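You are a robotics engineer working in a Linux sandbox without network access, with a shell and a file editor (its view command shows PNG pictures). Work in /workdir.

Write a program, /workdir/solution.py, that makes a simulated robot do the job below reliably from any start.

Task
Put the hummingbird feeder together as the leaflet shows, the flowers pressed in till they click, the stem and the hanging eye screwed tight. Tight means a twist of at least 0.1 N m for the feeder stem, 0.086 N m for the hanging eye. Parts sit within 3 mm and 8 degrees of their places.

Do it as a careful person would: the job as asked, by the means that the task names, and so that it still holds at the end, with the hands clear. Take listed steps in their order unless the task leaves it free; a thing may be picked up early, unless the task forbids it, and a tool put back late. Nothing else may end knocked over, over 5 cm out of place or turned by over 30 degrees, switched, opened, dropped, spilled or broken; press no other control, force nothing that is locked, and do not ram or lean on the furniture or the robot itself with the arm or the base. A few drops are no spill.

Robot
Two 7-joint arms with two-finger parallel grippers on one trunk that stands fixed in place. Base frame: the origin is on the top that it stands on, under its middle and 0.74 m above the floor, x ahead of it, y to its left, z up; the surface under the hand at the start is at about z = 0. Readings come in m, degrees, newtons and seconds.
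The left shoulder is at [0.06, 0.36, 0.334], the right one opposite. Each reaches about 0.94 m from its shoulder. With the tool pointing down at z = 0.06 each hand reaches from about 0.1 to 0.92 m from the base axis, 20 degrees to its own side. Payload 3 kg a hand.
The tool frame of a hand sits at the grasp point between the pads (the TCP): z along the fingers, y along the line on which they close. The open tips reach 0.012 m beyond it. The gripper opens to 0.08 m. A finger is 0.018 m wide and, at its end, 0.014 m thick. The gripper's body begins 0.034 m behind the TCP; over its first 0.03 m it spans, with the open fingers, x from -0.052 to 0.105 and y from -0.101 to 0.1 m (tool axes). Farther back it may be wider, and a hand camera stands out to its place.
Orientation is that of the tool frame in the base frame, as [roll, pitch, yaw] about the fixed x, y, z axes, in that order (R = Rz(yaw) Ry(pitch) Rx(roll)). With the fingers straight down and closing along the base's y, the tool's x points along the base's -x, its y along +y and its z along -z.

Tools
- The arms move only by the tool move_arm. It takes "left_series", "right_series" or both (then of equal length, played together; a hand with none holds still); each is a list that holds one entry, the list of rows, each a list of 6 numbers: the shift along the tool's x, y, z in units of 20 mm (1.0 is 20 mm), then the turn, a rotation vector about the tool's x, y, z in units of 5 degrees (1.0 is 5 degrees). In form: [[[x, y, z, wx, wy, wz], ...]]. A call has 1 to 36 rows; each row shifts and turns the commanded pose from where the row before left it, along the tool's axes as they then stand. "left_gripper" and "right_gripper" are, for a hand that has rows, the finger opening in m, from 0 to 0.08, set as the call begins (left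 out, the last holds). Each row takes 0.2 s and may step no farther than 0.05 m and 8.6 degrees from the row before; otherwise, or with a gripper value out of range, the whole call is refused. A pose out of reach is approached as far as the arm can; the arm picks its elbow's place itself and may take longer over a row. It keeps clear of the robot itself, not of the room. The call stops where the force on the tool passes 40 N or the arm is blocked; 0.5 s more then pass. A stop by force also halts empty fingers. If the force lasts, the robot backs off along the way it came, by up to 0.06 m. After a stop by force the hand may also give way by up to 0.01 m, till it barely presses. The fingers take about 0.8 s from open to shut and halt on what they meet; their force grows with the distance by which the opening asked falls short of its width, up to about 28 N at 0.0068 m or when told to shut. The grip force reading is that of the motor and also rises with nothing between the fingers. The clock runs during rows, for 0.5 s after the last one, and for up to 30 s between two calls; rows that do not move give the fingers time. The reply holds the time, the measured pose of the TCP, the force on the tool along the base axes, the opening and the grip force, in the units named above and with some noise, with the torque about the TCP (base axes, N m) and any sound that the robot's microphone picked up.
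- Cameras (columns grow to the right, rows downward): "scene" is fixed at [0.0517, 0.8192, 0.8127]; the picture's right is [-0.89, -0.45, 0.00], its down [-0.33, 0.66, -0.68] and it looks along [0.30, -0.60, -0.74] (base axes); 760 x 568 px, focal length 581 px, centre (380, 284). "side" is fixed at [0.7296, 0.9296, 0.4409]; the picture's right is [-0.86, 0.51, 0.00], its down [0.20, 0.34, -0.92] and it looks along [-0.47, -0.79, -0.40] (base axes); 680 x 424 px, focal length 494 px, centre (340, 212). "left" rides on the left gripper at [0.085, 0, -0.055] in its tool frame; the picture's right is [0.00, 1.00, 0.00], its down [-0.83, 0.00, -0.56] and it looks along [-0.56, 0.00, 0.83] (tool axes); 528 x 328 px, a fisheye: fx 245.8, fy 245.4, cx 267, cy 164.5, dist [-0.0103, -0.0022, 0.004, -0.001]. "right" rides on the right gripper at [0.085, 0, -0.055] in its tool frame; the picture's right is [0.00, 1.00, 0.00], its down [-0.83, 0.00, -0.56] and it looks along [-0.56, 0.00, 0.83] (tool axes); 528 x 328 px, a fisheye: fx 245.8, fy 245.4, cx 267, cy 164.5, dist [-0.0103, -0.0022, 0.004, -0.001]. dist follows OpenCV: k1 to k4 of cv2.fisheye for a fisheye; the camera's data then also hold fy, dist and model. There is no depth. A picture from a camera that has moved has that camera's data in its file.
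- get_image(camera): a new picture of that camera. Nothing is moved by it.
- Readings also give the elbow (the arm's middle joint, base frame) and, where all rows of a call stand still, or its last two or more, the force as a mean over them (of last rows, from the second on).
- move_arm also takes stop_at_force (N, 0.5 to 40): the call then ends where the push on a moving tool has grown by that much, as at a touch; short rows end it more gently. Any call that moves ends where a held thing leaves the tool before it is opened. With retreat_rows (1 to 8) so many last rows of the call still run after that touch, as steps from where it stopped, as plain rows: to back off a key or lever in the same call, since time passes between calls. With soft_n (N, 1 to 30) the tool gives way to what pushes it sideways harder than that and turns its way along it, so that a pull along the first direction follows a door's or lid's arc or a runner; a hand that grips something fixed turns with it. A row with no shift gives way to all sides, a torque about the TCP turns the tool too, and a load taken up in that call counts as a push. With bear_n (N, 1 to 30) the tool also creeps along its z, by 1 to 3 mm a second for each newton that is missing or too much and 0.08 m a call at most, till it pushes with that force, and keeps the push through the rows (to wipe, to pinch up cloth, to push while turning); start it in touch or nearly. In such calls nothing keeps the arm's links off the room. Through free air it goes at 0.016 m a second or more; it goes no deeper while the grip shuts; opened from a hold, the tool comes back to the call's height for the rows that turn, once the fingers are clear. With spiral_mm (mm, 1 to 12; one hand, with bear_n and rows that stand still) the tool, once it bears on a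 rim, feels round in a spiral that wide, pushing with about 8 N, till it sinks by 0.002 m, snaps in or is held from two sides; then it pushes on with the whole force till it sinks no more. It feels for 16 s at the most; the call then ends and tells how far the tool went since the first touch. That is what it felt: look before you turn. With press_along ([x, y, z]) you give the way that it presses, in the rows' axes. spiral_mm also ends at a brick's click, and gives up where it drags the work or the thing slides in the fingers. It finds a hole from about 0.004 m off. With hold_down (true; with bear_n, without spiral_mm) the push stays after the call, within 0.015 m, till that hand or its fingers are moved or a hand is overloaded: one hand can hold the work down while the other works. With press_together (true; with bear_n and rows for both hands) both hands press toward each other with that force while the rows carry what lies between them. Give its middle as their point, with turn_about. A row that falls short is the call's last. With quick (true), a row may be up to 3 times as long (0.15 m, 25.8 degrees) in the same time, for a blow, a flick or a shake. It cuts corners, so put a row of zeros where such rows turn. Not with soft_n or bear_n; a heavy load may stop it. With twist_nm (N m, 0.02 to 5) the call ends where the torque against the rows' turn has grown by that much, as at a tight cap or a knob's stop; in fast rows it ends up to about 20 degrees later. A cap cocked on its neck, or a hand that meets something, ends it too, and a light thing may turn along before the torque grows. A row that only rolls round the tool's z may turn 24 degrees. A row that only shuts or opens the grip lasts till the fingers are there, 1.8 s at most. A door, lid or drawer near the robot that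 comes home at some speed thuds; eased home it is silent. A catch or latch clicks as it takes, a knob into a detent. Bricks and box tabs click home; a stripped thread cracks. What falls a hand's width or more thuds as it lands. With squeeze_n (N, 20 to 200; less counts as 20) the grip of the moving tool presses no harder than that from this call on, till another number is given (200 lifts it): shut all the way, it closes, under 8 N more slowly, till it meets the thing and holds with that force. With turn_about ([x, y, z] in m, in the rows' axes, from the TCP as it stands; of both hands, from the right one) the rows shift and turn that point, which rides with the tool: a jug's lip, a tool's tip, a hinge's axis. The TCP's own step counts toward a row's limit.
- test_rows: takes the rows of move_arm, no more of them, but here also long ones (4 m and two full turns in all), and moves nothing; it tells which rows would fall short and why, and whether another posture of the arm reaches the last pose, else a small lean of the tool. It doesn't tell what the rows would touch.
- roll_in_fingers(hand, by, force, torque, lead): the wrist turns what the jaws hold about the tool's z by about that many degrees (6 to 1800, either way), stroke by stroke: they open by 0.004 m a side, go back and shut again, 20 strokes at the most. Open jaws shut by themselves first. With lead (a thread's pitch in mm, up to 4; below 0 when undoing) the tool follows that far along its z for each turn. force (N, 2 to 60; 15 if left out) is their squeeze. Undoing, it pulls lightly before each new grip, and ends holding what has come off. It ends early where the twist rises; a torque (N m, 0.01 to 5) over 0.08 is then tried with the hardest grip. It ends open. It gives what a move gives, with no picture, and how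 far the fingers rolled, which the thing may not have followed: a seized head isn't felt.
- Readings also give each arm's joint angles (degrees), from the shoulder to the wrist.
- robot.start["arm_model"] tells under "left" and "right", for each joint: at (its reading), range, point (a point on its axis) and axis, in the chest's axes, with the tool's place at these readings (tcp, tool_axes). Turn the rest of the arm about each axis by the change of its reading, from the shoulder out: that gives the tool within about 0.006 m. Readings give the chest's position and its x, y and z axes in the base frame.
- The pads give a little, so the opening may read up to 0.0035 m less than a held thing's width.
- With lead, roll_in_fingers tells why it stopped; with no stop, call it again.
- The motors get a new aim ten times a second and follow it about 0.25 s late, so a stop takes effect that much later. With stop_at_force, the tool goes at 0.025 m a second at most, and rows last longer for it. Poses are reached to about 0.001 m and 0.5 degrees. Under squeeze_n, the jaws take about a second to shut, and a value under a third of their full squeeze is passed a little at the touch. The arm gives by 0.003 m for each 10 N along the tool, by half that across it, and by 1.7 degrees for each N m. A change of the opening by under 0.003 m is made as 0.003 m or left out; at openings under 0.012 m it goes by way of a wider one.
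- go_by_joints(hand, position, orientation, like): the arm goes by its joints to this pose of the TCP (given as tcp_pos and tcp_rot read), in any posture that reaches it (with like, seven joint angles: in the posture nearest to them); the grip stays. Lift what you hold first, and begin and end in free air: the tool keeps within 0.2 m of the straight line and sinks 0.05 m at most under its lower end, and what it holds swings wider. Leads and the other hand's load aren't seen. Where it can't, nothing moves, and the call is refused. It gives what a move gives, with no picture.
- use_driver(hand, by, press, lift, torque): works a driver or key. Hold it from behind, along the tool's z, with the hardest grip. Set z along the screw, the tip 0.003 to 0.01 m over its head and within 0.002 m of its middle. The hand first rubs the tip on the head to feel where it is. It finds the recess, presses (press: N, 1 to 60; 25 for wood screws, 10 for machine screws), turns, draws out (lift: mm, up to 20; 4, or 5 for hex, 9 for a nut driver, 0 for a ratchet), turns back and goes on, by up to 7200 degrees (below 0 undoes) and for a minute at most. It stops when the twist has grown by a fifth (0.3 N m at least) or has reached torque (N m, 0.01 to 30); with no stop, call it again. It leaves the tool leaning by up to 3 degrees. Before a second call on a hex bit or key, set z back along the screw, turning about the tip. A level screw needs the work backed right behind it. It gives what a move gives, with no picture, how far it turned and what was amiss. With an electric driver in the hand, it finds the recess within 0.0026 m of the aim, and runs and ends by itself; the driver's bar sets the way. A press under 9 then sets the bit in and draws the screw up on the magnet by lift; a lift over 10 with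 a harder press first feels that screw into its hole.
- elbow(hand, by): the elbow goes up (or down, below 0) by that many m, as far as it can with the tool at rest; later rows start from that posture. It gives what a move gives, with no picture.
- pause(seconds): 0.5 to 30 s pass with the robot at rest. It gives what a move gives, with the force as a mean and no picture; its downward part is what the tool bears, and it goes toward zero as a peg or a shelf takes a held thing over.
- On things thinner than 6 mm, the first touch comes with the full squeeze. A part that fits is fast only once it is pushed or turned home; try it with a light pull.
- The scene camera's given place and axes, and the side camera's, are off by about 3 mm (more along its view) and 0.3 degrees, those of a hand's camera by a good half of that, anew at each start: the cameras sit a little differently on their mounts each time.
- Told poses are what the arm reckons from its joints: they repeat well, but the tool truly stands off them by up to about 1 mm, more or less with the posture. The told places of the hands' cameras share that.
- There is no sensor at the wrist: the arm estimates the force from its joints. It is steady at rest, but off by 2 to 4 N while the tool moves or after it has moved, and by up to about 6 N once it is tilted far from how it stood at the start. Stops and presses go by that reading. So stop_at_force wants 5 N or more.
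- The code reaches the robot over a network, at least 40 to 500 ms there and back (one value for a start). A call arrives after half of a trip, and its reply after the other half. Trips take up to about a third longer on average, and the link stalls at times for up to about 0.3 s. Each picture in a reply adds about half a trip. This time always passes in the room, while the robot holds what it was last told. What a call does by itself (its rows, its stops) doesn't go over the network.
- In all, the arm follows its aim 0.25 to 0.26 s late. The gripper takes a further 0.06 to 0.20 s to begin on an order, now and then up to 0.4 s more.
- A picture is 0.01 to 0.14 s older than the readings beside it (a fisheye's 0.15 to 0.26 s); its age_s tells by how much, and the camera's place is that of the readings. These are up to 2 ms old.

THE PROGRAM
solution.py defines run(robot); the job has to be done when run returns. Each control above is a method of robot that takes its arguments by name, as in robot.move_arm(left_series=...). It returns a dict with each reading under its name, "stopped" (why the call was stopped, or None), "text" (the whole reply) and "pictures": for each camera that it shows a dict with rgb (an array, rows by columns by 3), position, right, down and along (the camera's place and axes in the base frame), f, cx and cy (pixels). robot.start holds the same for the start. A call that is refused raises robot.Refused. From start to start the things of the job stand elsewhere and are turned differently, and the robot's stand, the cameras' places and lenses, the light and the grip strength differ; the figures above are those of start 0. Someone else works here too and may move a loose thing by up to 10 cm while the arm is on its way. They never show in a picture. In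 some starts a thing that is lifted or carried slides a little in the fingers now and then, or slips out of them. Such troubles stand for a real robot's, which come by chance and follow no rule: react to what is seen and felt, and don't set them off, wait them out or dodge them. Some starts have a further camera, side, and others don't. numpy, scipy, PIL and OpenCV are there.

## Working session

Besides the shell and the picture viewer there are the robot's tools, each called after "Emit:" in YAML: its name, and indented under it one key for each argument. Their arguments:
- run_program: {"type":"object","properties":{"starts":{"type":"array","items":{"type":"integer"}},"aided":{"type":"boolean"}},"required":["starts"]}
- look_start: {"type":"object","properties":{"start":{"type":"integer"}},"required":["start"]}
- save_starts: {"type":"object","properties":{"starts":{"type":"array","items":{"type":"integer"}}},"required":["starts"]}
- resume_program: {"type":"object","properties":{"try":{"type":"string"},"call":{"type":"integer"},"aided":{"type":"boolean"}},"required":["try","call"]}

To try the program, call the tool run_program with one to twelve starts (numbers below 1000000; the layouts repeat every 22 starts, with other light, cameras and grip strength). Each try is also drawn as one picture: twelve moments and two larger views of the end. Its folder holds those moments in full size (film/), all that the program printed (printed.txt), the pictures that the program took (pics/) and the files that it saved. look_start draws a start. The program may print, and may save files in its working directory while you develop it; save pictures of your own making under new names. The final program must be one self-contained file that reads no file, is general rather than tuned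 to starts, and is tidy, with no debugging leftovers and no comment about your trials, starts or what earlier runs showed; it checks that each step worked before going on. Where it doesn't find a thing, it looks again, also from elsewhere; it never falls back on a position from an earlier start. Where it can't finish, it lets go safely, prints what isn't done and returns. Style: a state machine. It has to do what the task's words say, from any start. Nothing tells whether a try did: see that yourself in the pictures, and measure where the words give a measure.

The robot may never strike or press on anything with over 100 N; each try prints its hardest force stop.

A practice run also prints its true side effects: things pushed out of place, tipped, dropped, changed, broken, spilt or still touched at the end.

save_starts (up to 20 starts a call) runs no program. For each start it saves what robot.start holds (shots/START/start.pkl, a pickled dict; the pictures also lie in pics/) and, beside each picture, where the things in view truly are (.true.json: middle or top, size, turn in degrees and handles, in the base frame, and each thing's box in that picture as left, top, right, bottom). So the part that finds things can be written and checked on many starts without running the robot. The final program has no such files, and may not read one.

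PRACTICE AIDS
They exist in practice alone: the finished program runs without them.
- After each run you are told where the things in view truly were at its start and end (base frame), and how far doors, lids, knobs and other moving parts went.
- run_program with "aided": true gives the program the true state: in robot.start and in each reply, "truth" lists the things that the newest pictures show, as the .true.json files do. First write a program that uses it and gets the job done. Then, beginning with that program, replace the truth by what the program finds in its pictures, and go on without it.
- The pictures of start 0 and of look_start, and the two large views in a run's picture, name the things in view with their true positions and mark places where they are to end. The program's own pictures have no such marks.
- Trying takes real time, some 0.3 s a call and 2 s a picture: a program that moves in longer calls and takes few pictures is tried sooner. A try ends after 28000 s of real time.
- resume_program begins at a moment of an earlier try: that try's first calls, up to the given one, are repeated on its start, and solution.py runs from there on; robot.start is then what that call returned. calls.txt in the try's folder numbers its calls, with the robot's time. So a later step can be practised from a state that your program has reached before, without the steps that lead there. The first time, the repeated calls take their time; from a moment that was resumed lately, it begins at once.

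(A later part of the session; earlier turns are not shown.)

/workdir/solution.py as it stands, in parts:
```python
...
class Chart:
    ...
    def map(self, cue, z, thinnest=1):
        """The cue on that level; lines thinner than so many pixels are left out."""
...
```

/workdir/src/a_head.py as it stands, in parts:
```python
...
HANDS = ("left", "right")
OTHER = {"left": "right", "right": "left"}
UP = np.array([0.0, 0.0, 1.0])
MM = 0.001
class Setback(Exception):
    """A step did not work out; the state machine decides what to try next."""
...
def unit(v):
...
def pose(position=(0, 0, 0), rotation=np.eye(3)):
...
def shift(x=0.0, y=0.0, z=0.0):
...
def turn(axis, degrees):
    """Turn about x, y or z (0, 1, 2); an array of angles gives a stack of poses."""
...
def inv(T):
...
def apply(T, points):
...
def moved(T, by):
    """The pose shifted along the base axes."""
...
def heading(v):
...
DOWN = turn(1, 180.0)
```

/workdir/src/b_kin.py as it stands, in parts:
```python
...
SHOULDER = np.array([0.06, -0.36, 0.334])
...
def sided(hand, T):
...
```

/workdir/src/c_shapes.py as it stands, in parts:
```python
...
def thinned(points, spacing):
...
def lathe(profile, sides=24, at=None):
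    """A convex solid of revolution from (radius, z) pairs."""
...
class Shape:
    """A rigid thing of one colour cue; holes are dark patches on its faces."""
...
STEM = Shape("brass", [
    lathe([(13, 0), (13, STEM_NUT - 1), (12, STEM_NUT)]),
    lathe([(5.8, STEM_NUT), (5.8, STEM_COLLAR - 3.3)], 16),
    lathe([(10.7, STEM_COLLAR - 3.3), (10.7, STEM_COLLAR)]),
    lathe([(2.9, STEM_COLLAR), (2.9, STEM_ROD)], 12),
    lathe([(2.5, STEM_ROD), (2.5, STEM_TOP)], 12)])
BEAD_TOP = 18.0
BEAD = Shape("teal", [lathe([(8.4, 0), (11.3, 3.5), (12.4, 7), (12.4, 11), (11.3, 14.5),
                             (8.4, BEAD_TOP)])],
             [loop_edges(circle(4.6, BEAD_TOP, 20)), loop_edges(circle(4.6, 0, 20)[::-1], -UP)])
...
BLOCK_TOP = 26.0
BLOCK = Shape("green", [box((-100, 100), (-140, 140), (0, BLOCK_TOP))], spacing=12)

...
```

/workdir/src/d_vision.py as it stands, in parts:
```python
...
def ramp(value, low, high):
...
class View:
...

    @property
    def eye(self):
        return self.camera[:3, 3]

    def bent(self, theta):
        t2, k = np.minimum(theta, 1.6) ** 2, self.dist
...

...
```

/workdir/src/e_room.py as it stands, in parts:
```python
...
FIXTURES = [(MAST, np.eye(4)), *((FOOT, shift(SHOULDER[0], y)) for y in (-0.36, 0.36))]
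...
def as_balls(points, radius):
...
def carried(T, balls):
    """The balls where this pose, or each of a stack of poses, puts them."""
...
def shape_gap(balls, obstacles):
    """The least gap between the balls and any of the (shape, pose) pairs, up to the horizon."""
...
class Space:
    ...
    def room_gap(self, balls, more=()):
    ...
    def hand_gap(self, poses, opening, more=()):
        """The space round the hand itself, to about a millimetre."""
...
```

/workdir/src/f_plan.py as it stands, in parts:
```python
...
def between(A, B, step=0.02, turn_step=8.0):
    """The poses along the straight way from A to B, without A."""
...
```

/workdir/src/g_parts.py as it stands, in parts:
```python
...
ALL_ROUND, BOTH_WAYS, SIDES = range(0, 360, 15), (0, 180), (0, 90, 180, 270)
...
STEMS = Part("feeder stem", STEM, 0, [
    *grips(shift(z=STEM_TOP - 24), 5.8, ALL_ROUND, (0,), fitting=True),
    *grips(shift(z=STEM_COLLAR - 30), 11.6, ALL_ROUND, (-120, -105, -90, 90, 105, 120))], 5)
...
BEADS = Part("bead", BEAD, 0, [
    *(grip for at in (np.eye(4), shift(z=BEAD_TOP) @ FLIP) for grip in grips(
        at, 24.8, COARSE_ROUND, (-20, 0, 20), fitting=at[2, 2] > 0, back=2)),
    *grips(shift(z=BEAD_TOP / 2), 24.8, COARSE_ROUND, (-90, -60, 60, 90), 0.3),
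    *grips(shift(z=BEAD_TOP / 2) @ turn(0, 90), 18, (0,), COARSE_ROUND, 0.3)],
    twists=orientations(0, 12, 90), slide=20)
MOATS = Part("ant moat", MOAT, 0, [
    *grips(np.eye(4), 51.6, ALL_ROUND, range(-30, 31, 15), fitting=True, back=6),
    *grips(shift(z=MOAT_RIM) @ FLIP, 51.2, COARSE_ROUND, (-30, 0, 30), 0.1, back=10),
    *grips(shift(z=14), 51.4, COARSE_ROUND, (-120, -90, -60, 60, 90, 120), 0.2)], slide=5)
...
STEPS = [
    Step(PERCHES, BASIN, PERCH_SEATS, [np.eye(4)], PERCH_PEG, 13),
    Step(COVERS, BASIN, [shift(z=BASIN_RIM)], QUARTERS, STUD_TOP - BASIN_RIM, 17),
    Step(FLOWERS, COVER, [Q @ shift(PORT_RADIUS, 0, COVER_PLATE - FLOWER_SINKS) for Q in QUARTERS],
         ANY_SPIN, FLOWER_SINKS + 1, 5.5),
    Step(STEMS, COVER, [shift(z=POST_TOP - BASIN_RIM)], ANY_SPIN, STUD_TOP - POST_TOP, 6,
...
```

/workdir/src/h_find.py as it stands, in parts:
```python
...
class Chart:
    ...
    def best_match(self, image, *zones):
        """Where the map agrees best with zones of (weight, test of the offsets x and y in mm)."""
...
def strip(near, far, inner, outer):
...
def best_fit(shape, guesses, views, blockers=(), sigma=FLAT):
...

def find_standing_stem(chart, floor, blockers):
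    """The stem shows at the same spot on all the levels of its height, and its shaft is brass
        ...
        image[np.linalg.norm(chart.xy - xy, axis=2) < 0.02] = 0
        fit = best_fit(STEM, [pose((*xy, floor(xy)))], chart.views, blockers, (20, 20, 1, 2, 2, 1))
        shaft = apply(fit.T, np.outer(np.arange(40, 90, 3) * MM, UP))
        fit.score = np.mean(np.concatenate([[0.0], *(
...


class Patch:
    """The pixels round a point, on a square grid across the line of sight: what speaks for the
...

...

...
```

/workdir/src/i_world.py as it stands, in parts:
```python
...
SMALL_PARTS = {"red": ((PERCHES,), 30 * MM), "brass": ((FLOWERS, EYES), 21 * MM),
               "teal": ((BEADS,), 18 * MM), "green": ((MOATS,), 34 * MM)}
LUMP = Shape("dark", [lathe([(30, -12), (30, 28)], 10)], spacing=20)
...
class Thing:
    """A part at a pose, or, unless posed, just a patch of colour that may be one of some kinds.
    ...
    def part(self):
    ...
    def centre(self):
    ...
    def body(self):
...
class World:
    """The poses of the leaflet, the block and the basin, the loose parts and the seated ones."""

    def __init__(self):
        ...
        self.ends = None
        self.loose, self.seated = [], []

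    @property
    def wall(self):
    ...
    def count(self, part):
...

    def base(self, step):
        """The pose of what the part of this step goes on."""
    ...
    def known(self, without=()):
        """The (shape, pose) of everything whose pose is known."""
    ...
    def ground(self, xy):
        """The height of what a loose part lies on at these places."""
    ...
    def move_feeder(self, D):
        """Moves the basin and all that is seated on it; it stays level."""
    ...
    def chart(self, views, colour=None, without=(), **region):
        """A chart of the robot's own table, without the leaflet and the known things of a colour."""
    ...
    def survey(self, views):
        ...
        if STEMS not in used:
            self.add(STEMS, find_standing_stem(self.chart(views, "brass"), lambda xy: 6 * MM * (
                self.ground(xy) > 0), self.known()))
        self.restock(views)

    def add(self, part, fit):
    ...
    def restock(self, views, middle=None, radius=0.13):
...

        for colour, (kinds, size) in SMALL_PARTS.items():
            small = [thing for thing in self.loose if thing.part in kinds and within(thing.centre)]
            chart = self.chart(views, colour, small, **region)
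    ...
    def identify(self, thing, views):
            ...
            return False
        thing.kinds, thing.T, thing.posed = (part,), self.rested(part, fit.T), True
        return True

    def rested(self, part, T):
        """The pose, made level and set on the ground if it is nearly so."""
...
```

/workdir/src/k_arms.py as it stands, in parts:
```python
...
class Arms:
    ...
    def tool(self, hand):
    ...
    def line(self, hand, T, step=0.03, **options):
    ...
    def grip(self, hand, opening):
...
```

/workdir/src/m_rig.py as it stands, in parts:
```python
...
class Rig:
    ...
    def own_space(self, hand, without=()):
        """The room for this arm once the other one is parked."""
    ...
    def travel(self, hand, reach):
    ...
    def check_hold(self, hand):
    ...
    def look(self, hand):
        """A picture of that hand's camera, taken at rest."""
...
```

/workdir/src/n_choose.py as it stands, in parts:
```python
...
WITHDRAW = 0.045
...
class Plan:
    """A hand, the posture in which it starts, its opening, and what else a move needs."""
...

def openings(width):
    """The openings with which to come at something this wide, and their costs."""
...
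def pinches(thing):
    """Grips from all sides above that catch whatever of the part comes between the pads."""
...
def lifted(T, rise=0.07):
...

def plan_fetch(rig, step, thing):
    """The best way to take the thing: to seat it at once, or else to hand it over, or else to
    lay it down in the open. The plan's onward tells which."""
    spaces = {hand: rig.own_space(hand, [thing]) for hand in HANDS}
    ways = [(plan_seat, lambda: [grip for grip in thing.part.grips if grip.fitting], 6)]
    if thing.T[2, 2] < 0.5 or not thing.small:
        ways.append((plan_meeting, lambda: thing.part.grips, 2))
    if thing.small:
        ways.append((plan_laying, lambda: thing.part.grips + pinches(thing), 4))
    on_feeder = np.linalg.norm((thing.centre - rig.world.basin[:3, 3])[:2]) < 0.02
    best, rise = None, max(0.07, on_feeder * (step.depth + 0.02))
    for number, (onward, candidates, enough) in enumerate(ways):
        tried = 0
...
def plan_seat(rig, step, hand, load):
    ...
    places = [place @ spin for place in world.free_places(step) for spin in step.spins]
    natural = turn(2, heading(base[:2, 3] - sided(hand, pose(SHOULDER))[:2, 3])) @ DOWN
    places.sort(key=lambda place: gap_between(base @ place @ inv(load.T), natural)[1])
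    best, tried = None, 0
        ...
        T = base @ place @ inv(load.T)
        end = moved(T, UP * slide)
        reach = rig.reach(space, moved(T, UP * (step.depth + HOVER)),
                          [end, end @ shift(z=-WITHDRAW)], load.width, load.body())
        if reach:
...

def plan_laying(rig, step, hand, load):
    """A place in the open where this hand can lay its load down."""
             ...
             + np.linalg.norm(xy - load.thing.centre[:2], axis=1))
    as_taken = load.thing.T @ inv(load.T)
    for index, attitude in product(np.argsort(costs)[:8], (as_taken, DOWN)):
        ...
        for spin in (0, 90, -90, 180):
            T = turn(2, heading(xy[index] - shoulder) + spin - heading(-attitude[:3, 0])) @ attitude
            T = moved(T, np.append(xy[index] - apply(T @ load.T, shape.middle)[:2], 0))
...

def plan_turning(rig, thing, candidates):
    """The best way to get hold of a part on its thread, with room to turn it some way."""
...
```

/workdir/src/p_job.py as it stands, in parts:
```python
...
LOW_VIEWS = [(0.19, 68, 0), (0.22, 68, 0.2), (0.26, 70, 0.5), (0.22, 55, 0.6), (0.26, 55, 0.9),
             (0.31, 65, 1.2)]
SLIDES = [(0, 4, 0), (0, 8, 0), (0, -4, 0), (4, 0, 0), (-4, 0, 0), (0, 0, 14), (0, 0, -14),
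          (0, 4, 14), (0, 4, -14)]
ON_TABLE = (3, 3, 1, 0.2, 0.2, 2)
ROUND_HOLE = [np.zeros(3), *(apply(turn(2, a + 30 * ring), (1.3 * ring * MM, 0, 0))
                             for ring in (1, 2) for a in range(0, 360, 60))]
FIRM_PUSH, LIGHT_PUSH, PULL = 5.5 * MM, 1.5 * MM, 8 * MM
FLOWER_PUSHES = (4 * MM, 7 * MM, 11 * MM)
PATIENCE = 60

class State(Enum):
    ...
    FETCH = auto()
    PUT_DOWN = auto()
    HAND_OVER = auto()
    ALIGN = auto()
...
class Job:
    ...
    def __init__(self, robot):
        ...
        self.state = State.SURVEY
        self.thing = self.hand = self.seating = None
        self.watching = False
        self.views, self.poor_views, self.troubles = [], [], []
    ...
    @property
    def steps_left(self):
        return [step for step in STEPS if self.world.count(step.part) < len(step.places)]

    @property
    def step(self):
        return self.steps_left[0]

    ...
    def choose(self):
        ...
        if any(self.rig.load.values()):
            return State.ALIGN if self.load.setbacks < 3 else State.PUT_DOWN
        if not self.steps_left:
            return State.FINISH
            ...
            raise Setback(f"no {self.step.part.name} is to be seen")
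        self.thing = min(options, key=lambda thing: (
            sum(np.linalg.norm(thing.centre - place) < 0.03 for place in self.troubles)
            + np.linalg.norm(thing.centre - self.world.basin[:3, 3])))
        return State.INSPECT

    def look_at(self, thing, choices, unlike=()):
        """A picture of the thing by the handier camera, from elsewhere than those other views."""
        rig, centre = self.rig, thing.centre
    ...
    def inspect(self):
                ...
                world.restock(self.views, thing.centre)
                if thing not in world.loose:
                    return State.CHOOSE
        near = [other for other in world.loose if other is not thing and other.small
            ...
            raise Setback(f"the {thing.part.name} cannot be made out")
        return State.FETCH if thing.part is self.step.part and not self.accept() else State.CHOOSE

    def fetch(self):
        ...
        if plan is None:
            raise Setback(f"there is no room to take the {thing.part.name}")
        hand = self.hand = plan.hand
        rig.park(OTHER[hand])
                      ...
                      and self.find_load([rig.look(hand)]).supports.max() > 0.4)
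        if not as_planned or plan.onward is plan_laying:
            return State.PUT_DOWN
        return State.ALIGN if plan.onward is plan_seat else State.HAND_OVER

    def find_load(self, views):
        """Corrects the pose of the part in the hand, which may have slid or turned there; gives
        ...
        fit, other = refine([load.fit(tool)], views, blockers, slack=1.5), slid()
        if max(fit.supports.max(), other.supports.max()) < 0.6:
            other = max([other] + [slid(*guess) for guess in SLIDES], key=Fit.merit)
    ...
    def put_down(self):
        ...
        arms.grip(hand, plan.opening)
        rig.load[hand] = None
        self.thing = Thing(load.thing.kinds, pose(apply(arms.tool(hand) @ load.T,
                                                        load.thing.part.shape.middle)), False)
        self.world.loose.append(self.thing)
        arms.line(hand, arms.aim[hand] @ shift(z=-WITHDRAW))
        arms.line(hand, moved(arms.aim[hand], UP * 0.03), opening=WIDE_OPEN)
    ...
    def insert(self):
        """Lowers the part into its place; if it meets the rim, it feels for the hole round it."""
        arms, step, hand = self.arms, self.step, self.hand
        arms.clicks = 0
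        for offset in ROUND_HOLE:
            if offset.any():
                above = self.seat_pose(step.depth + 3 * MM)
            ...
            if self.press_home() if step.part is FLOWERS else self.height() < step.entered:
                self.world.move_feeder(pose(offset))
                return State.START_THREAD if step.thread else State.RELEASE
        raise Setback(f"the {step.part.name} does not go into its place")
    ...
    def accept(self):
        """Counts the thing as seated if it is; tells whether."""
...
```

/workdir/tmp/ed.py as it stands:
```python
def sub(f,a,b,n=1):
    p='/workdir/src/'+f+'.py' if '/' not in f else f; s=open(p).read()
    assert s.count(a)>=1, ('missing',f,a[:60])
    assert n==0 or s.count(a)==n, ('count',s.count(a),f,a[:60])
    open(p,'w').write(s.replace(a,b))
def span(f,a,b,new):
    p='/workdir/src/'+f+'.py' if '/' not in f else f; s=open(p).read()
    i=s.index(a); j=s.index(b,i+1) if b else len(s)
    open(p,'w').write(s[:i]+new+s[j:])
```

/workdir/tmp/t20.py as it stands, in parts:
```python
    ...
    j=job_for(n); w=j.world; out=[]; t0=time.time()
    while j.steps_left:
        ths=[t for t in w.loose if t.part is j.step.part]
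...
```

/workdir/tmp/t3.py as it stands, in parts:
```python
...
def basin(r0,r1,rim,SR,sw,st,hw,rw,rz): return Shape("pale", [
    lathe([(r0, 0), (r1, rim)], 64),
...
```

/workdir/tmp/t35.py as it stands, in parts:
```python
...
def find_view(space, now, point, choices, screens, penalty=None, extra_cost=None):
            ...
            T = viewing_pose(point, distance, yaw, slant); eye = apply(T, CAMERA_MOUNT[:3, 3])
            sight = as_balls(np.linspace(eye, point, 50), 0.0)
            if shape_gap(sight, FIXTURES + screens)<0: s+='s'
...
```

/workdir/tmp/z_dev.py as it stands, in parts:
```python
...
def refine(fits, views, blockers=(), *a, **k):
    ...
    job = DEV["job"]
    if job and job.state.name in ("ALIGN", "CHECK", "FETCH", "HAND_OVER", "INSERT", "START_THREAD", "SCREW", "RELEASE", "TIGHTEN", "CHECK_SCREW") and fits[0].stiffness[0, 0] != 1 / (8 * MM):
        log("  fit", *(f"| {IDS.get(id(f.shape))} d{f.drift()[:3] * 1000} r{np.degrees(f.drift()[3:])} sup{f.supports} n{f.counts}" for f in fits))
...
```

```bash
cd /workdir; export OMP_NUM_THREADS=1 OPENBLAS_NUM_THREADS=1; python - <<'E'
exec(open('tmp/ed.py').read())
# colours
sub('c_shapes','BEAD = Shape("teal", [lathe([(8.4, 0), (11.3, 3.5), (12.4, 7), (12.4, 11), (11.3, 14.5),\n','BEAD = Shape("green", [lathe([(8.4, 0), (11.3, 3.5), (12.4, 7), (12.4, 11), (11.3, 14.5),\n ')
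span('d_vision','        "teal":','        "pale":','        "green": ramp(np.clip(level + cast / 2, 0.2, 0.36) - warm, 0.32, 0.55),\n')
sub('i_world','''               "teal": ((BEADS,), 18 * MM), "green": ((MOATS,), 34 * MM)}''','''               "green": ((BEADS, MOATS), 34 * MM)}''')
sub('i_world','''        self.loose, self.seated = [], []
''','''        self.loose, self.seated = [], []
        self.stuck = None
''')
sub('i_world','''"""The poses of the leaflet, the block and the basin, the loose parts and the seated ones."""''','''"""The poses of the leaflet, the block and the basin, the loose parts and the seated ones, and
    the loose part that is stuck where no hand can take it, if one is to be raked out."""''')
sub('i_world','''    def base(self, step):''','''    def steps_left(self):
        return [step for step in STEPS if self.count(step.part) < len(step.places)]

    def base(self, step):''')
sub('i_world','''            self.add(STEMS, find_standing_stem(self.chart(views, "brass"), lambda xy: 6 * MM * (
                self.ground(xy) > 0), self.known()))
''','''            chart = self.chart(views, "brass")
            self.add(STEMS, find_standing_stem(chart, self.ground, self.known())
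                     or find_lying_stem(chart, self.ground, self.known()))
''')
sub('i_world','''        for colour, (kinds, size) in SMALL_PARTS.items():
''','''        wanted = [step.part for step in self.steps_left()]
        for colour, (kinds, size) in SMALL_PARTS.items():
            kinds = tuple(part for part in kinds if part in wanted)
            if not kinds:
                continue
''')
sub('i_world','''self.rested(part, fit.T), True
''','''self.rested(part, fit.T), True
        self.loose = [other for other in self.loose if other.posed or thing.small
                      or shape_gap(as_balls([other.centre], 0), [thing.body()]) > 0.01]
''')
sub('h_find','def find_standing_stem(chart, floor, blockers):','def find_standing_stem(chart, ground, blockers):')
sub('h_find','''        fit = best_fit(STEM, [pose((*xy, floor(xy)))], chart.views, blockers, (20, 20, 1, 2, 2, 1))
''','''        fit = best_fit(STEM, [pose((*xy, min(ground(xy), SOCKET_FLOOR * MM)))], chart.views,
                       blockers, (20, 20, 1, 2, 2, 1))
''')
sub('c_shapes','BLOCK = Shape(','SOCKET_FLOOR = 6.0\nBLOCK = Shape(')
sub('h_find','''class Patch:''','''def find_lying_stem(chart, ground, blockers):
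    def along(yaw, inner, outer):
        c, s = turn(2, yaw)[:2, 0]
        return lambda x, y: strip(-75, 75, inner, outer)(c * x + s * y, c * y - s * x)

    brass = chart.map("brass", ground(chart.xy) + 0.011)
    xy, score, yaw = max(((*chart.best_match(brass, (1, along(yaw, 0, 5)), (-1, along(yaw, 16, 26))),
                           yaw) for yaw in range(0, 180, 5)), key=lambda match: match[1])
    guesses = [pose((*xy, ground(xy) + 0.011)) @ turn(2, yaw + flip) @ turn(1, 92)
               @ shift(z=slide) @ pose(-STEM.middle) for flip in (0, 180) for slide in (0, 0.012)]
    fit = best_fit(STEM, guesses, chart.views, blockers, (20, 20, 5, 5, 5, 15))
    return fit if score > 0.35 and fit.support > 0.3 else None


class Patch:''')
# sight
sub('f_plan','sight = as_balls(np.linspace(eye, point, 50), 0.0)','sight = as_balls(np.linspace(eye, point + 0.012 * unit(eye - point), 50), 0.0)')
# planning
sub('n_choose','''def plan_fetch(rig, step, thing):
    """The best way to take the thing: to seat it at once, or else to hand it over, or else to
    lay it down in the open. The plan's onward tells which."""
    spaces = {hand: rig.own_space(hand, [thing]) for hand in HANDS}
    ways = [(plan_seat, lambda: [grip for grip in thing.part.grips if grip.fitting], 6)]
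    if thing.T[2, 2] < 0.5 or not thing.small:
        ways.append((plan_meeting, lambda: thing.part.grips, 2))
    if thing.small:
        ways.append((plan_laying, lambda: thing.part.grips + pinches(thing), 4))
''','''def ways_onward(world, thing):
    """What can be done with the thing once it is taken, the best first: (the planner for that,
    a function that gives the grips, how many grips are enough to compare)."""
    every = thing.part.grips
    fitting = [grip for grip in every if grip.fitting]
    if world.stuck:
        return [(plan_sweep, lambda: fitting[::4], 1), (plan_laying, lambda: fitting, 2)]
    ways = [(plan_seat, lambda: fitting, 6)]
    if thing.T[2, 2] < 0.5 or not thing.small:
        ways.append((plan_meeting, lambda: every, 2))
    return ways + [(plan_laying, lambda: every + pinches(thing) if thing.small else fitting, 4)]


def plan_fetch(rig, step, thing):
    """The best way to take the thing: to seat it at once, or else to hand it over, or else to
    lay it down in the open; the stem may serve as a rake. The plan's onward tells which."""
    spaces = {hand: rig.own_space(hand, [thing]) for hand in HANDS}
''')
sub('n_choose','in enumerate(ways):','in enumerate(ways_onward(rig.world, thing)):')
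sub('n_choose','''    natural = turn(2, heading(base[:2, 3] - sided(hand, pose(SHOULDER))[:2, 3])) @ DOWN
''','''    natural = turn(2, heading(base[:2, 3] - shoulder(hand))) @ DOWN
    from_watcher = unit(base[:2, 3] - shoulder(OTHER[hand]))
''')
sub('n_choose','''        end = moved(T, UP * slide)
''','''        end = moved(T, UP * slide)
        cost += 1.5 * max(T[:2, 2] @ from_watcher - 0.2, 0)
''')
span('n_choose','def plan_laying(','    as_taken = ','''def elbow_room(space, xy, radius):
    """How much room is left at these places round a thing of that radius, and a hand above it."""
    rooms = [shape_gap(np.column_stack([xy, np.tile((z, needed), (len(xy), 1))])[:, None],
                       FIXTURES + space.obstacles) for z, needed in ((0.01, radius), (0.12, 0.06))]
    return np.minimum(*rooms)


def plan_laying(rig, step, hand, load):
    """A place in the open where this hand can lay its load down; a big part is laid where the
    other hand gets to it too."""
    world, space, shape = rig.world, rig.own_space(hand, [load.thing]), load.thing.part.shape
    xy = np.mgrid[0.2:0.56:0.03, world.ends[0] + 0.12:world.ends[1] - 0.12:0.03].reshape(2, -1).T
    room = elbow_room(space, xy, shape.radius)
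    own, other = (np.linalg.norm(xy - shoulder(h), axis=1) for h in (hand, OTHER[hand]))
    costs = (-30 * room + 4 * np.abs(own - 0.45) + np.linalg.norm(xy - load.thing.centre[:2], axis=1)
             + 8 * np.maximum(other - 0.68, 0) * (not load.thing.small and not world.stuck))
''')
sub('n_choose','heading(xy[index] - shoulder) + spin - heading(-attitude[:3, 0])) @ attitude','heading(xy[index] - shoulder(hand)) + spin - heading(-attitude[:, 0]))\n            T = T @ attitude')
sub('n_choose','T = T @ attitude\n            T = moved(T, np.append(xy[index] - apply(T @ load.T, shape.middle)[:2], 0))','T = T @ attitude\n            T = moved(T, np.append(xy[index] - apply(T @ load.T, shape.middle)[:2], 0))')
sub('n_choose','''def plan_turning(''','''def pushes(space, thing):
    """The straight pushes that take the thing to where there is more room for a hand, the best
    first, as (the room gained, the direction, the length)."""
    lengths, radius = np.arange(0, 0.131, 0.01), 0.8 * thing.part.shape.radius
    found = []
    for direction in range(0, 360, 15):
        xy = thing.centre[:2] + np.outer(lengths, turn(2, direction)[:2, 0])
        room = elbow_room(space, xy, radius)
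        free = np.logical_and.accumulate(room > min(room[0], 0) - 2 * MM)
        ease = np.minimum.reduce([room + 0.025, *(np.linalg.norm(xy - shoulder(hand), axis=1) - 0.14
                                                  for hand in HANDS)])
        gains = (ease - ease[0] - 0.05 * lengths) * free
        found.append((gains.max(), direction, lengths[np.argmax(gains)]))
    return sorted((push for push in found if push[0] > 0.01), reverse=True)


def plan_sweep(rig, step, hand, load):
    """How the hand can push the stuck thing into the open with the nut of the stem that it holds."""
    thing = rig.world.stuck
    space, best = rig.own_space(hand, [load.thing, thing]), None
    cloud = apply(thing.T, thing.part.shape.cloud) - thing.centre
    rake = as_balls(thinned(STEM.cloud, 4 * MM), 0)
    outward = heading(thing.centre[:2] - shoulder(hand))
    for gain, direction, length in pushes(space, thing)[:8]:
        way = turn(2, direction)[:3, 0]
        nut = (thing.centre + way * ((cloud @ way).min() - 0.02)) * (1, 1, 0)
        for lean, side, spin in product((25, 42), (0, -35, 35, -70, 70), SIDES):
            cost = 40 * (0.07 - gain) + lean / 45 * (1 + max(turn(2, outward + side)[:3, 0] @ way, 0))
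            if best and cost + 0.5 > best.cost:
                continue
            start = (pose(nut + UP * (4 + 13 * np.sin(np.radians(lean))) * MM)
                     @ turn(2, outward + side) @ turn(1, lean) @ turn(2, spin))
            ends = [start, moved(start, way * (length + 0.008))]
            first, last = (T @ inv(load.T) for T in ends)
            if (min(space.room_gap(carried(np.array(between(*ends)), rake)).min(),
                    space.room_gap(carried(start, rake), [thing.body()])) < 3 * MM
                    or space.hand_gap(between(first, last), round(load.width, 4)).min() < 5 * MM):
                continue
            reach = rig.reach(space, lifted(first), [first, last, lifted(last)], load.width,
                              load.body())
            if reach and (best is None or cost + reach.cost < best.cost):
                best = Plan(hand, reach, cost + reach.cost, None, first=first, last=last,
                            goal=thing.centre + way * length)
    return best


def plan_turning(''')
sub('n_choose','''def openings(width):''','''def shoulder(hand):
    return sided(hand, pose(SHOULDER))[:2, 3]


def openings(width):''')
# job
sub('p_job','''             (0.31, 65, 1.2)]''','''             (0.31, 65, 1.2), (0.3, 76, 1.4), (0.36, 72, 1.8), (0.43, 74, 2.6)]''')
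span('p_job','ROUND_HOLE = ','FIRM_PUSH','''ROUND_HOLE = sorted((np.array([i + j % 2 / 2, 0.87 * j, 0]) * 1.3 * MM
                     for i, j in product(range(-4, 5), range(-2, 3))),
                    key=lambda offset: np.hypot(offset[0], 1.8 * offset[1]))[:31]
''')
sub('p_job','''SLIDES = [(0, 4, 0), (0, 8, 0), (0, -4, 0), (4, 0, 0), (-4, 0, 0), (0, 0, 14), (0, 0, -14),
          (0, 4, 14), (0, 4, -14)]''','''SLIDES = [(0, 8, 0), (0, -4, 0), *product((-3, 0, 3), (0, 3), (-12, 0, 12))]''')
sub('p_job','PATIENCE = 60','PATIENCE = 80')
sub('p_job','    PUT_DOWN = auto()\n','    MAKE_ROOM = auto()\n    RAKE = auto()\n    PUT_DOWN = auto()\n')
span('p_job','''    @property
    def steps_left''','''    @property
    def load''','''    @property
    def step(self):
        return self.world.steps_left()[0]

''')
sub('p_job','self.steps_left','self.world.steps_left()',0)
sub('p_job','''            return State.ALIGN if self.load.setbacks < 3 else State.PUT_DOWN
''','''            fit_to_seat = self.load.thing.part is self.step.part and self.load.setbacks < 3
            return State.ALIGN if fit_to_seat else State.PUT_DOWN
''')
sub('p_job','''        self.thing = min(options, key=lambda thing: (
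            sum(np.linalg.norm(thing.centre - place) < 0.03 for place in self.troubles)
            + np.linalg.norm(thing.centre - self.world.basin[:3, 3])))
        return State.INSPECT
''','''        self.thing = min(options, key=lambda thing: (
            self.troubles_with(thing) + np.linalg.norm(thing.centre - self.world.basin[:3, 3])))
        return State.INSPECT

    def troubles_with(self, thing):
        return sum(np.linalg.norm(thing.centre - place) < 0.03 for place in self.troubles)
''')
sub('p_job','''        return State.FETCH if thing.part is self.step.part and not self.accept() else State.CHOOSE
''','''        wanted = world.stuck or (thing.part is self.step.part and not self.accept())
        return State.FETCH if wanted else State.CHOOSE
''')
sub('p_job','''            raise Setback(f"there is no room to take the {thing.part.name}")
        hand = self.hand''','''            return State.MAKE_ROOM
        hand = self.hand''')
sub('p_job','''        if not as_planned or plan.onward is plan_laying:
            return State.PUT_DOWN
        return State.ALIGN if plan.onward is plan_seat else State.HAND_OVER
''','''        return {plan_seat: State.ALIGN, plan_meeting: State.HAND_OVER, plan_sweep: State.RAKE,
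                plan_laying: State.PUT_DOWN}[plan.onward if as_planned else plan_laying]

    def make_room(self):
        """No hand can take the thing. Its fellows go first, which may clear the way; after that
        the stem is fetched to rake it out."""
        world, thing = self.world, self.thing
        stem = next((other for other in world.loose if other.part is STEMS), thing)
        if stem is thing:
            raise Setback(f"there is no room to take the {thing.part.name}")
        self.troubles.append(thing.centre)
        if self.troubles_with(thing) < 2:
            return State.CHOOSE
        world.stuck, self.thing = thing, stem
        return State.INSPECT

    def rake(self):
        """Pushes the stuck thing into the open with the nut of the stem."""
        rig, arms, hand, stuck = self.rig, self.arms, self.hand, self.world.stuck
        plan = plan_sweep(rig, self.step, hand, self.load)
        if plan:
            planned = self.load.T
            rig.travel(hand, plan.reach)
            self.find_load([rig.look(hand)])
            slid = apply(plan.first, self.load.T[:3, 3]) - apply(plan.first, planned[:3, 3])
            if arms.line(hand, moved(plan.first, -slid), stop_at_force=6):
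                arms.line(hand, moved(plan.last, -slid), stop_at_force=8)
            arms.line(hand, lifted(arms.aim[hand]))
            stuck.T, stuck.posed = pose(plan.goal), False
            rig.check_hold(hand)
            self.find_load([rig.look(hand)])
        return State.PUT_DOWN
''')
sub('p_job','if max(fit.supports.max(), other.supports.max()) < 0.6:','if max(fit.supports.min(), other.supports.min()) < 0.6:')
span('p_job','''        rig.load[hand] = None
        self.thing = Thing(load''','''        arms.line(hand, arms.aim[hand] @ shift(z=-WITHDRAW))''','''        rig.load[hand] = self.world.stuck = None
        thing = self.thing = load.thing
        thing.T = arms.tool(hand) @ load.T
        if thing.small:
            thing.T, thing.posed = pose(thing.centre), False
        self.world.loose.append(thing)
''')
sub('p_job','''        """Lowers the part into its place; if it meets the rim, it feels for the hole round it."""
        arms, step, hand = self.arms, self.step, self.hand
        arms.clicks = 0
        for offset in ROUND_HOLE:
''','''        """Lowers the part into its place. If it meets the rim, it feels for the hole round it,
        farthest along the pads, where the part may have slid."""
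        arms, step, hand = self.arms, self.step, self.hand
        arms.clicks = 0
        for offset in apply(turn(2, heading(arms.aim[hand][:, 1]) - 90), ROUND_HOLE):
''')
sub('p_job','''                self.world.move_feeder(pose(offset))
''','''                self.load.T = moved(self.load.T, -offset @ arms.aim[hand][:3, :3])
''')
sub('p_job','''        self.seating = None
        return State.SURVEY''','''        self.seating = self.world.stuck = None
        return State.SURVEY''')
sub('p_job','''                if thing not in world.loose:
''','''                if thing not in world.loose:
''')
E
sed -i 's/j.steps_left/j.world.steps_left()/' tmp/t20.py; sed -i 's/"RELEASE", "TIGHTEN"/"RELEASE", "RAKE", "TIGHTEN"/' tmp/z_dev.py
grep -n "def apply" -A6 src/a_head.py; grep -n "def heading" -A3 src/a_head.py; grep -n "def distance" -A12 src/c_shapes.py | head -40
grep "^\(9[0-9][0-9]\) " runs/029_start15/moves.txt | cut -c1-125 | grep -v "pause" | tail -62 | head -48
```

```text
68:def apply(T, points):
69-    return np.asarray(points, float) @ np.swapaxes(T[..., :3, :3], -1, -2) + (
70-        T[:3, 3] if T.ndim == 2 else T[..., None, :3, 3])
71-
72-
73-def moved(T, by):
74-    """The pose shifted along the base axes."""
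113:def heading(v):
114-    return np.degrees(np.arctan2(v[1], v[0]))
115-
116-
39:    def distance(self, points):
40-        """Distance from the solid, never too large; negative inside."""
41-        return (points @ self.planes[:, :3].T + self.planes[:, 3]).max(axis=-1)
42-
43-    def surface(self, spacing):
44-        points = [self.corners]
45-        for a, b, c in self.triangles:
46-            n = int(max(np.linalg.norm(b - a), np.linalg.norm(c - a), np.linalg.norm(c - b))
47-                    / (0.5 * spacing)) + 1
48-            i, j = np.triu_indices(n + 1)
49-            points.append(a + np.outer(i / n, b - a) + np.outer((j - i) / n, c - a))
50-        return thinned(np.concatenate(points), 0.75 * spacing)
51-
--
113:    def distance(self, points):
114-        return np.min([s.distance(points) for s in self.bodies], axis=0)
115-
116-    def contours(self, eye):
117-        """What shows from this point: (cue, points, outward directions) of outline and holes."""
118-        p, t, n0, n1 = np.moveaxis(self.edges, 1, 0)
119-        rim = np.sum((eye - p) * n0, axis=1) * np.sum((eye - p) * n1, axis=1) < 0
120-        p, out = p[rim], unit(np.cross(t[rim], p[rim] - eye))
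121-        out *= np.sign(np.sum(out * (n0 + n1)[rim], axis=1))[:, None]
122-        rays = p + 1.0 * MM * out - eye
123-        free = np.all([np.isinf(s.entry(eye, rays)) for s in self.solids], axis=0)
124-        free &= self.entry(eye, rays) > 1
125-        found = [(self.cue, p[free], out[free])]
908 move_arm right {'stop_at_force': 10, 'right_gripper': 0.04} [324.7 209.1 246.5] F [-0.4  2.7 -2.6] M [-0.21 -0.04  0.13] 
911 move_arm right {'stop_at_force': 10, 'right_gripper': 0.04} [324.7 209.3 217.1] F [-1.1  0.5 -2.6] M [ 0.01 -0.13  0.06] 
912 move_arm right {} [324.3 209.8 217.3] F [-0.2  1.  -1. ] M [-0.07 -0.05  0.  ] gap 39.9 0.0  {'head pan, tilt': [12.7, 61
915 move_arm right {'stop_at_force': 10, 'right_gripper': 0.04} [324.5 209.7 217.2] F [-0.4  1.6 -1.4] M [-0.11 -0.07  0.03] 
916 move_arm right {'squeeze_n': 28, 'right_gripper': 0.0} [324.3 210.3 217.1] F [-0.9  0.7 -2. ] M [ 0.1  -0.01  0.05] gap 2
917 move_arm right {} [324.3 210.5 217. ] F [-2.3 -3.7  8.2] M [0.05 0.02 0.06] gap 22.7 29.8  {'head pan, tilt': [12.7, 61.3
918 move_arm right {} [324.  211.  216.5] F [-4.1  0.9  3.3] M [-0.1  -0.32  0.04] gap 22.7 30.1  {'head pan, tilt': [12.7, 6
919 move_arm right {} [323.9 211.5 216.6] F [-2.1  0.6 -3.1] M [-0.08 -0.32  0.01] gap 22.7 30.3  {'head pan, tilt': [12.7, 6
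921 move_arm right {'right_gripper': 0.04} [323.7 211.5 217. ] F [-1.9  2.  -3. ] M [-0.12 -0.23  0.1 ] gap 39.5 0.0  {'head 
922 move_arm right {} [325.2 210.6 217.8] F [-0.3  1.  -2.5] M [-0.11 -0.2   0.03] gap 39.5 0.1  {'head pan, tilt': [12.7, 61
925 move_arm right {'stop_at_force': 10, 'right_gripper': 0.04} [324.1 211.2 217.1] F [-0.5  0.1 -2.4] M [-0.03 -0.16  0.09] 
926 move_arm right {'squeeze_n': 28, 'right_gripper': 0.0} [323.8 211.3 218.4] F [-0.7  1.5 -1.5] M [-0.08 -0.14  0.05] gap 2
927 move_arm right {} [323.9 211.5 218.4] F [-2.2 -3.2 10.8] M [-0.12 -0.1   0.06] gap 23.1 30.2  {'head pan, tilt': [12.7, 6
928 move_arm right {} [323.6 211.6 217. ] F [-1.6 -2.6  7.9] M [-0.11 -0.05  0.12] gap 23.1 30.3  {'head pan, tilt': [12.7, 6
929 move_arm right {} [323.5 211.2 217. ] F [-0.3  1.1 -4.9] M [ 0.01 -0.07  0.12] gap 23.1 30.5  {'head pan, tilt': [12.7, 6
931 move_arm right {'right_gripper': 0.04} [323.2 212.1 218.1] F [-2.5  1.9 -3. ] M [-0.17 -0.18  0.08] gap 40.3 0.0  {'head 
932 move_arm right {} [323.8 211.7 218.4] F [-0.9  0.7 -3. ] M [ 0.   -0.14  0.  ] gap 40.3 0.0  {'head pan, tilt': [12.7, 61
935 move_arm right {'stop_at_force': 10, 'right_gripper': 0.04} [323.1 211.3 217.2] F [-0.8  1.1 -2.4] M [-0.09 -0.13  0.07] 
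936 move_arm right {'squeeze_n': 28, 'right_gripper': 0.0} [323.2 211.3 217.3] F [-0.6  0.5 -2.3] M [-0.01 -0.15  0.07] gap 2
937 move_arm right {} [323.2 211.5 217.3] F [-2.2 -3.5  8. ] M [-0.08 -0.1   0.06] gap 23.1 29.7  {'head pan, tilt': [12.7, 6
938 move_arm right {} [323.4 211.6 215.9] F [-1.2 -0.1  4.5] M [-0.22 -0.01  0.03] gap 22.7 29.5  {'head pan, tilt': [12.7, 6
939 move_arm right {} [323.4 211.8 218.2] F [-0.7  1.6 -1.6] M [-0.18 -0.07  0.1 ] gap 22.7 29.3  {'head pan, tilt': [12.7, 6
941 move_arm right {'right_gripper': 0.04} [323.7 211.7 218.1] F [-2.1  2.1 -2.2] M [-0.15 -0.29  0.22] gap 39.9 0.1  {'head 
942 move_arm right {} [322.5 211.1 217.3] F [-1.3  0.5 -1.3] M [-0.02 -0.17 -0.04] gap 39.9 0.0  {'head pan, tilt': [12.7, 61
945 move_arm right {'stop_at_force': 10, 'right_gripper': 0.04} [321.9 210.9 217. ] F [-0.3  0.2 -0.2] M [ 0.03 -0.07 -0.01] 
946 move_arm right {'squeeze_n': 28, 'right_gripper': 0.0} [321.9 210.9 217. ] F [-0.5 -0.4 -0.5] M [ 0.07 -0.17  0.03] gap 2
947 move_arm right {} [322.  211.1 216.1] F [-1.6 -3.3  8.2] M [ 0.07 -0.2  -0.05] gap 23.1 29.9  {'head pan, tilt': [12.7, 6
948 move_arm right {} [321.9 211.7 215.1] F [-1.6  1.1  1.9] M [-0.16 -0.05  0.02] gap 22.4 30.7  {'head pan, tilt': [12.7, 6
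949 move_arm right {} [321.5 211.3 218.3] F [-0.6  1.9 -3. ] M [-0.23 -0.11  0.13] gap 22.4 29.7  {'head pan, tilt': [12.7, 6
951 move_arm right {'right_gripper': 0.04} [321.8 211.7 217.8] F [-0.4  0.8 -3.3] M [ 0.02 -0.02 -0.02] gap 39.5 0.1  {'head 
952 move_arm right {} [323.  211.9 218.1] F [-0.9  2.2 -1.9] M [-0.28 -0.14  0.18] gap 39.5 0.2  {'head pan, tilt': [12.7, 61
955 move_arm right {'stop_at_force': 10, 'right_gripper': 0.04} [320.9 211.2 217.5] F [-0.7  2.8 -3.3] M [-0.25 -0.16  0.06] 
956 move_arm right {'squeeze_n': 28, 'right_gripper': 0.0} [321.  211.1 217.6] F [-0.4  2.7 -2.9] M [-0.22 -0.15  0.1 ] gap 2
957 move_arm right {} [321.1 211.3 217.6] F [-2.  -1.1  7.6] M [-0.27 -0.08  0.07] gap 23.1 29.7  {'head pan, tilt': [12.7, 6
958 move_arm right {} [320.5 211.4 216.2] F [-3.8  1.9  4.6] M [-0.21 -0.24  0.12] gap 22.7 30.1  {'head pan, tilt': [12.7, 6
959 move_arm right {} [320.6 211.  217. ] F [-0.5  2.9 -7.6] M [-0.22 -0.05  0.12] gap 22.7 30.1  {'head pan, tilt': [12.7, 6
961 move_arm right {'right_gripper': 0.04} [320.3 211.7 218.6] F [-1.9  0.2 -1.7] M [ 0.   -0.19  0.  ] gap 39.9 0.0  {'head 
962 move_arm right {} [321.7 210.8 219.6] F [-2.2  1.6 -0.8] M [-0.01 -0.16 -0.02] gap 39.9 0.0  {'head pan, tilt': [12.7, 61
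965 move_arm right {'stop_at_force': 10, 'right_gripper': 0.04} [320.2 210.6 217.7] F [-0.5  0.4 -1.1] M [ 0.07 -0.08  0.12] 
966 move_arm right {'squeeze_n': 28, 'right_gripper': 0.0} [320.4 210.4 217.4] F [ 0.2 -0.6 -1.1] M [0.1  0.06 0.09] gap 26.2
967 move_arm right {} [320.4 210.7 213.9] F [-2.  -1.9  2.6] M [ 0.11 -0.04  0.05] gap 22.7 30.3  {'head pan, tilt': [12.7, 6
968 move_arm right {} [320.8 210.8 213.3] F [0.7 1.2 0. ] M [-0.23  0.12  0.05] gap 22.7 29.6  {'head pan, tilt': [12.7, 61.3
969 move_arm right {} [320.5 210.8 218. ] F [ 0.1  1.5 -2.2] M [-0.12  0.01  0.06] gap 22.7 30.0  {'head pan, tilt': [12.7, 6
971 move_arm right {'right_gripper': 0.04} [320.7 211.2 217.2] F [ 0.5  0.7 -2.4] M [-0.11  0.03  0.12] gap 39.5 0.0  {'head 
972 move_arm right {} [319.4 210.6 217.2] F [ 0.2  0.7 -1.3] M [0.03 0.07 0.01] gap 39.5 0.0  {'head pan, tilt': [12.7, 61.3]
975 move_arm right {'stop_at_force': 10, 'right_gripper': 0.04} [319.9 211.8 217.2] F [ 0.1  1.4 -1.7] M [-0.1   0.03  0.03] 
976 move_arm right {'squeeze_n': 28, 'right_gripper': 0.0} [319.8 211.9 217.1] F [ 0.1  1.  -2.1] M [-0.07  0.06  0.04] gap 2
977 move_arm right {} [319.8 212.  216.9] F [-1.3 -2.5  7.5] M [-0.16  0.13  0.05] gap 23.4 30.2  {'head pan, tilt': [12.7, 6
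```

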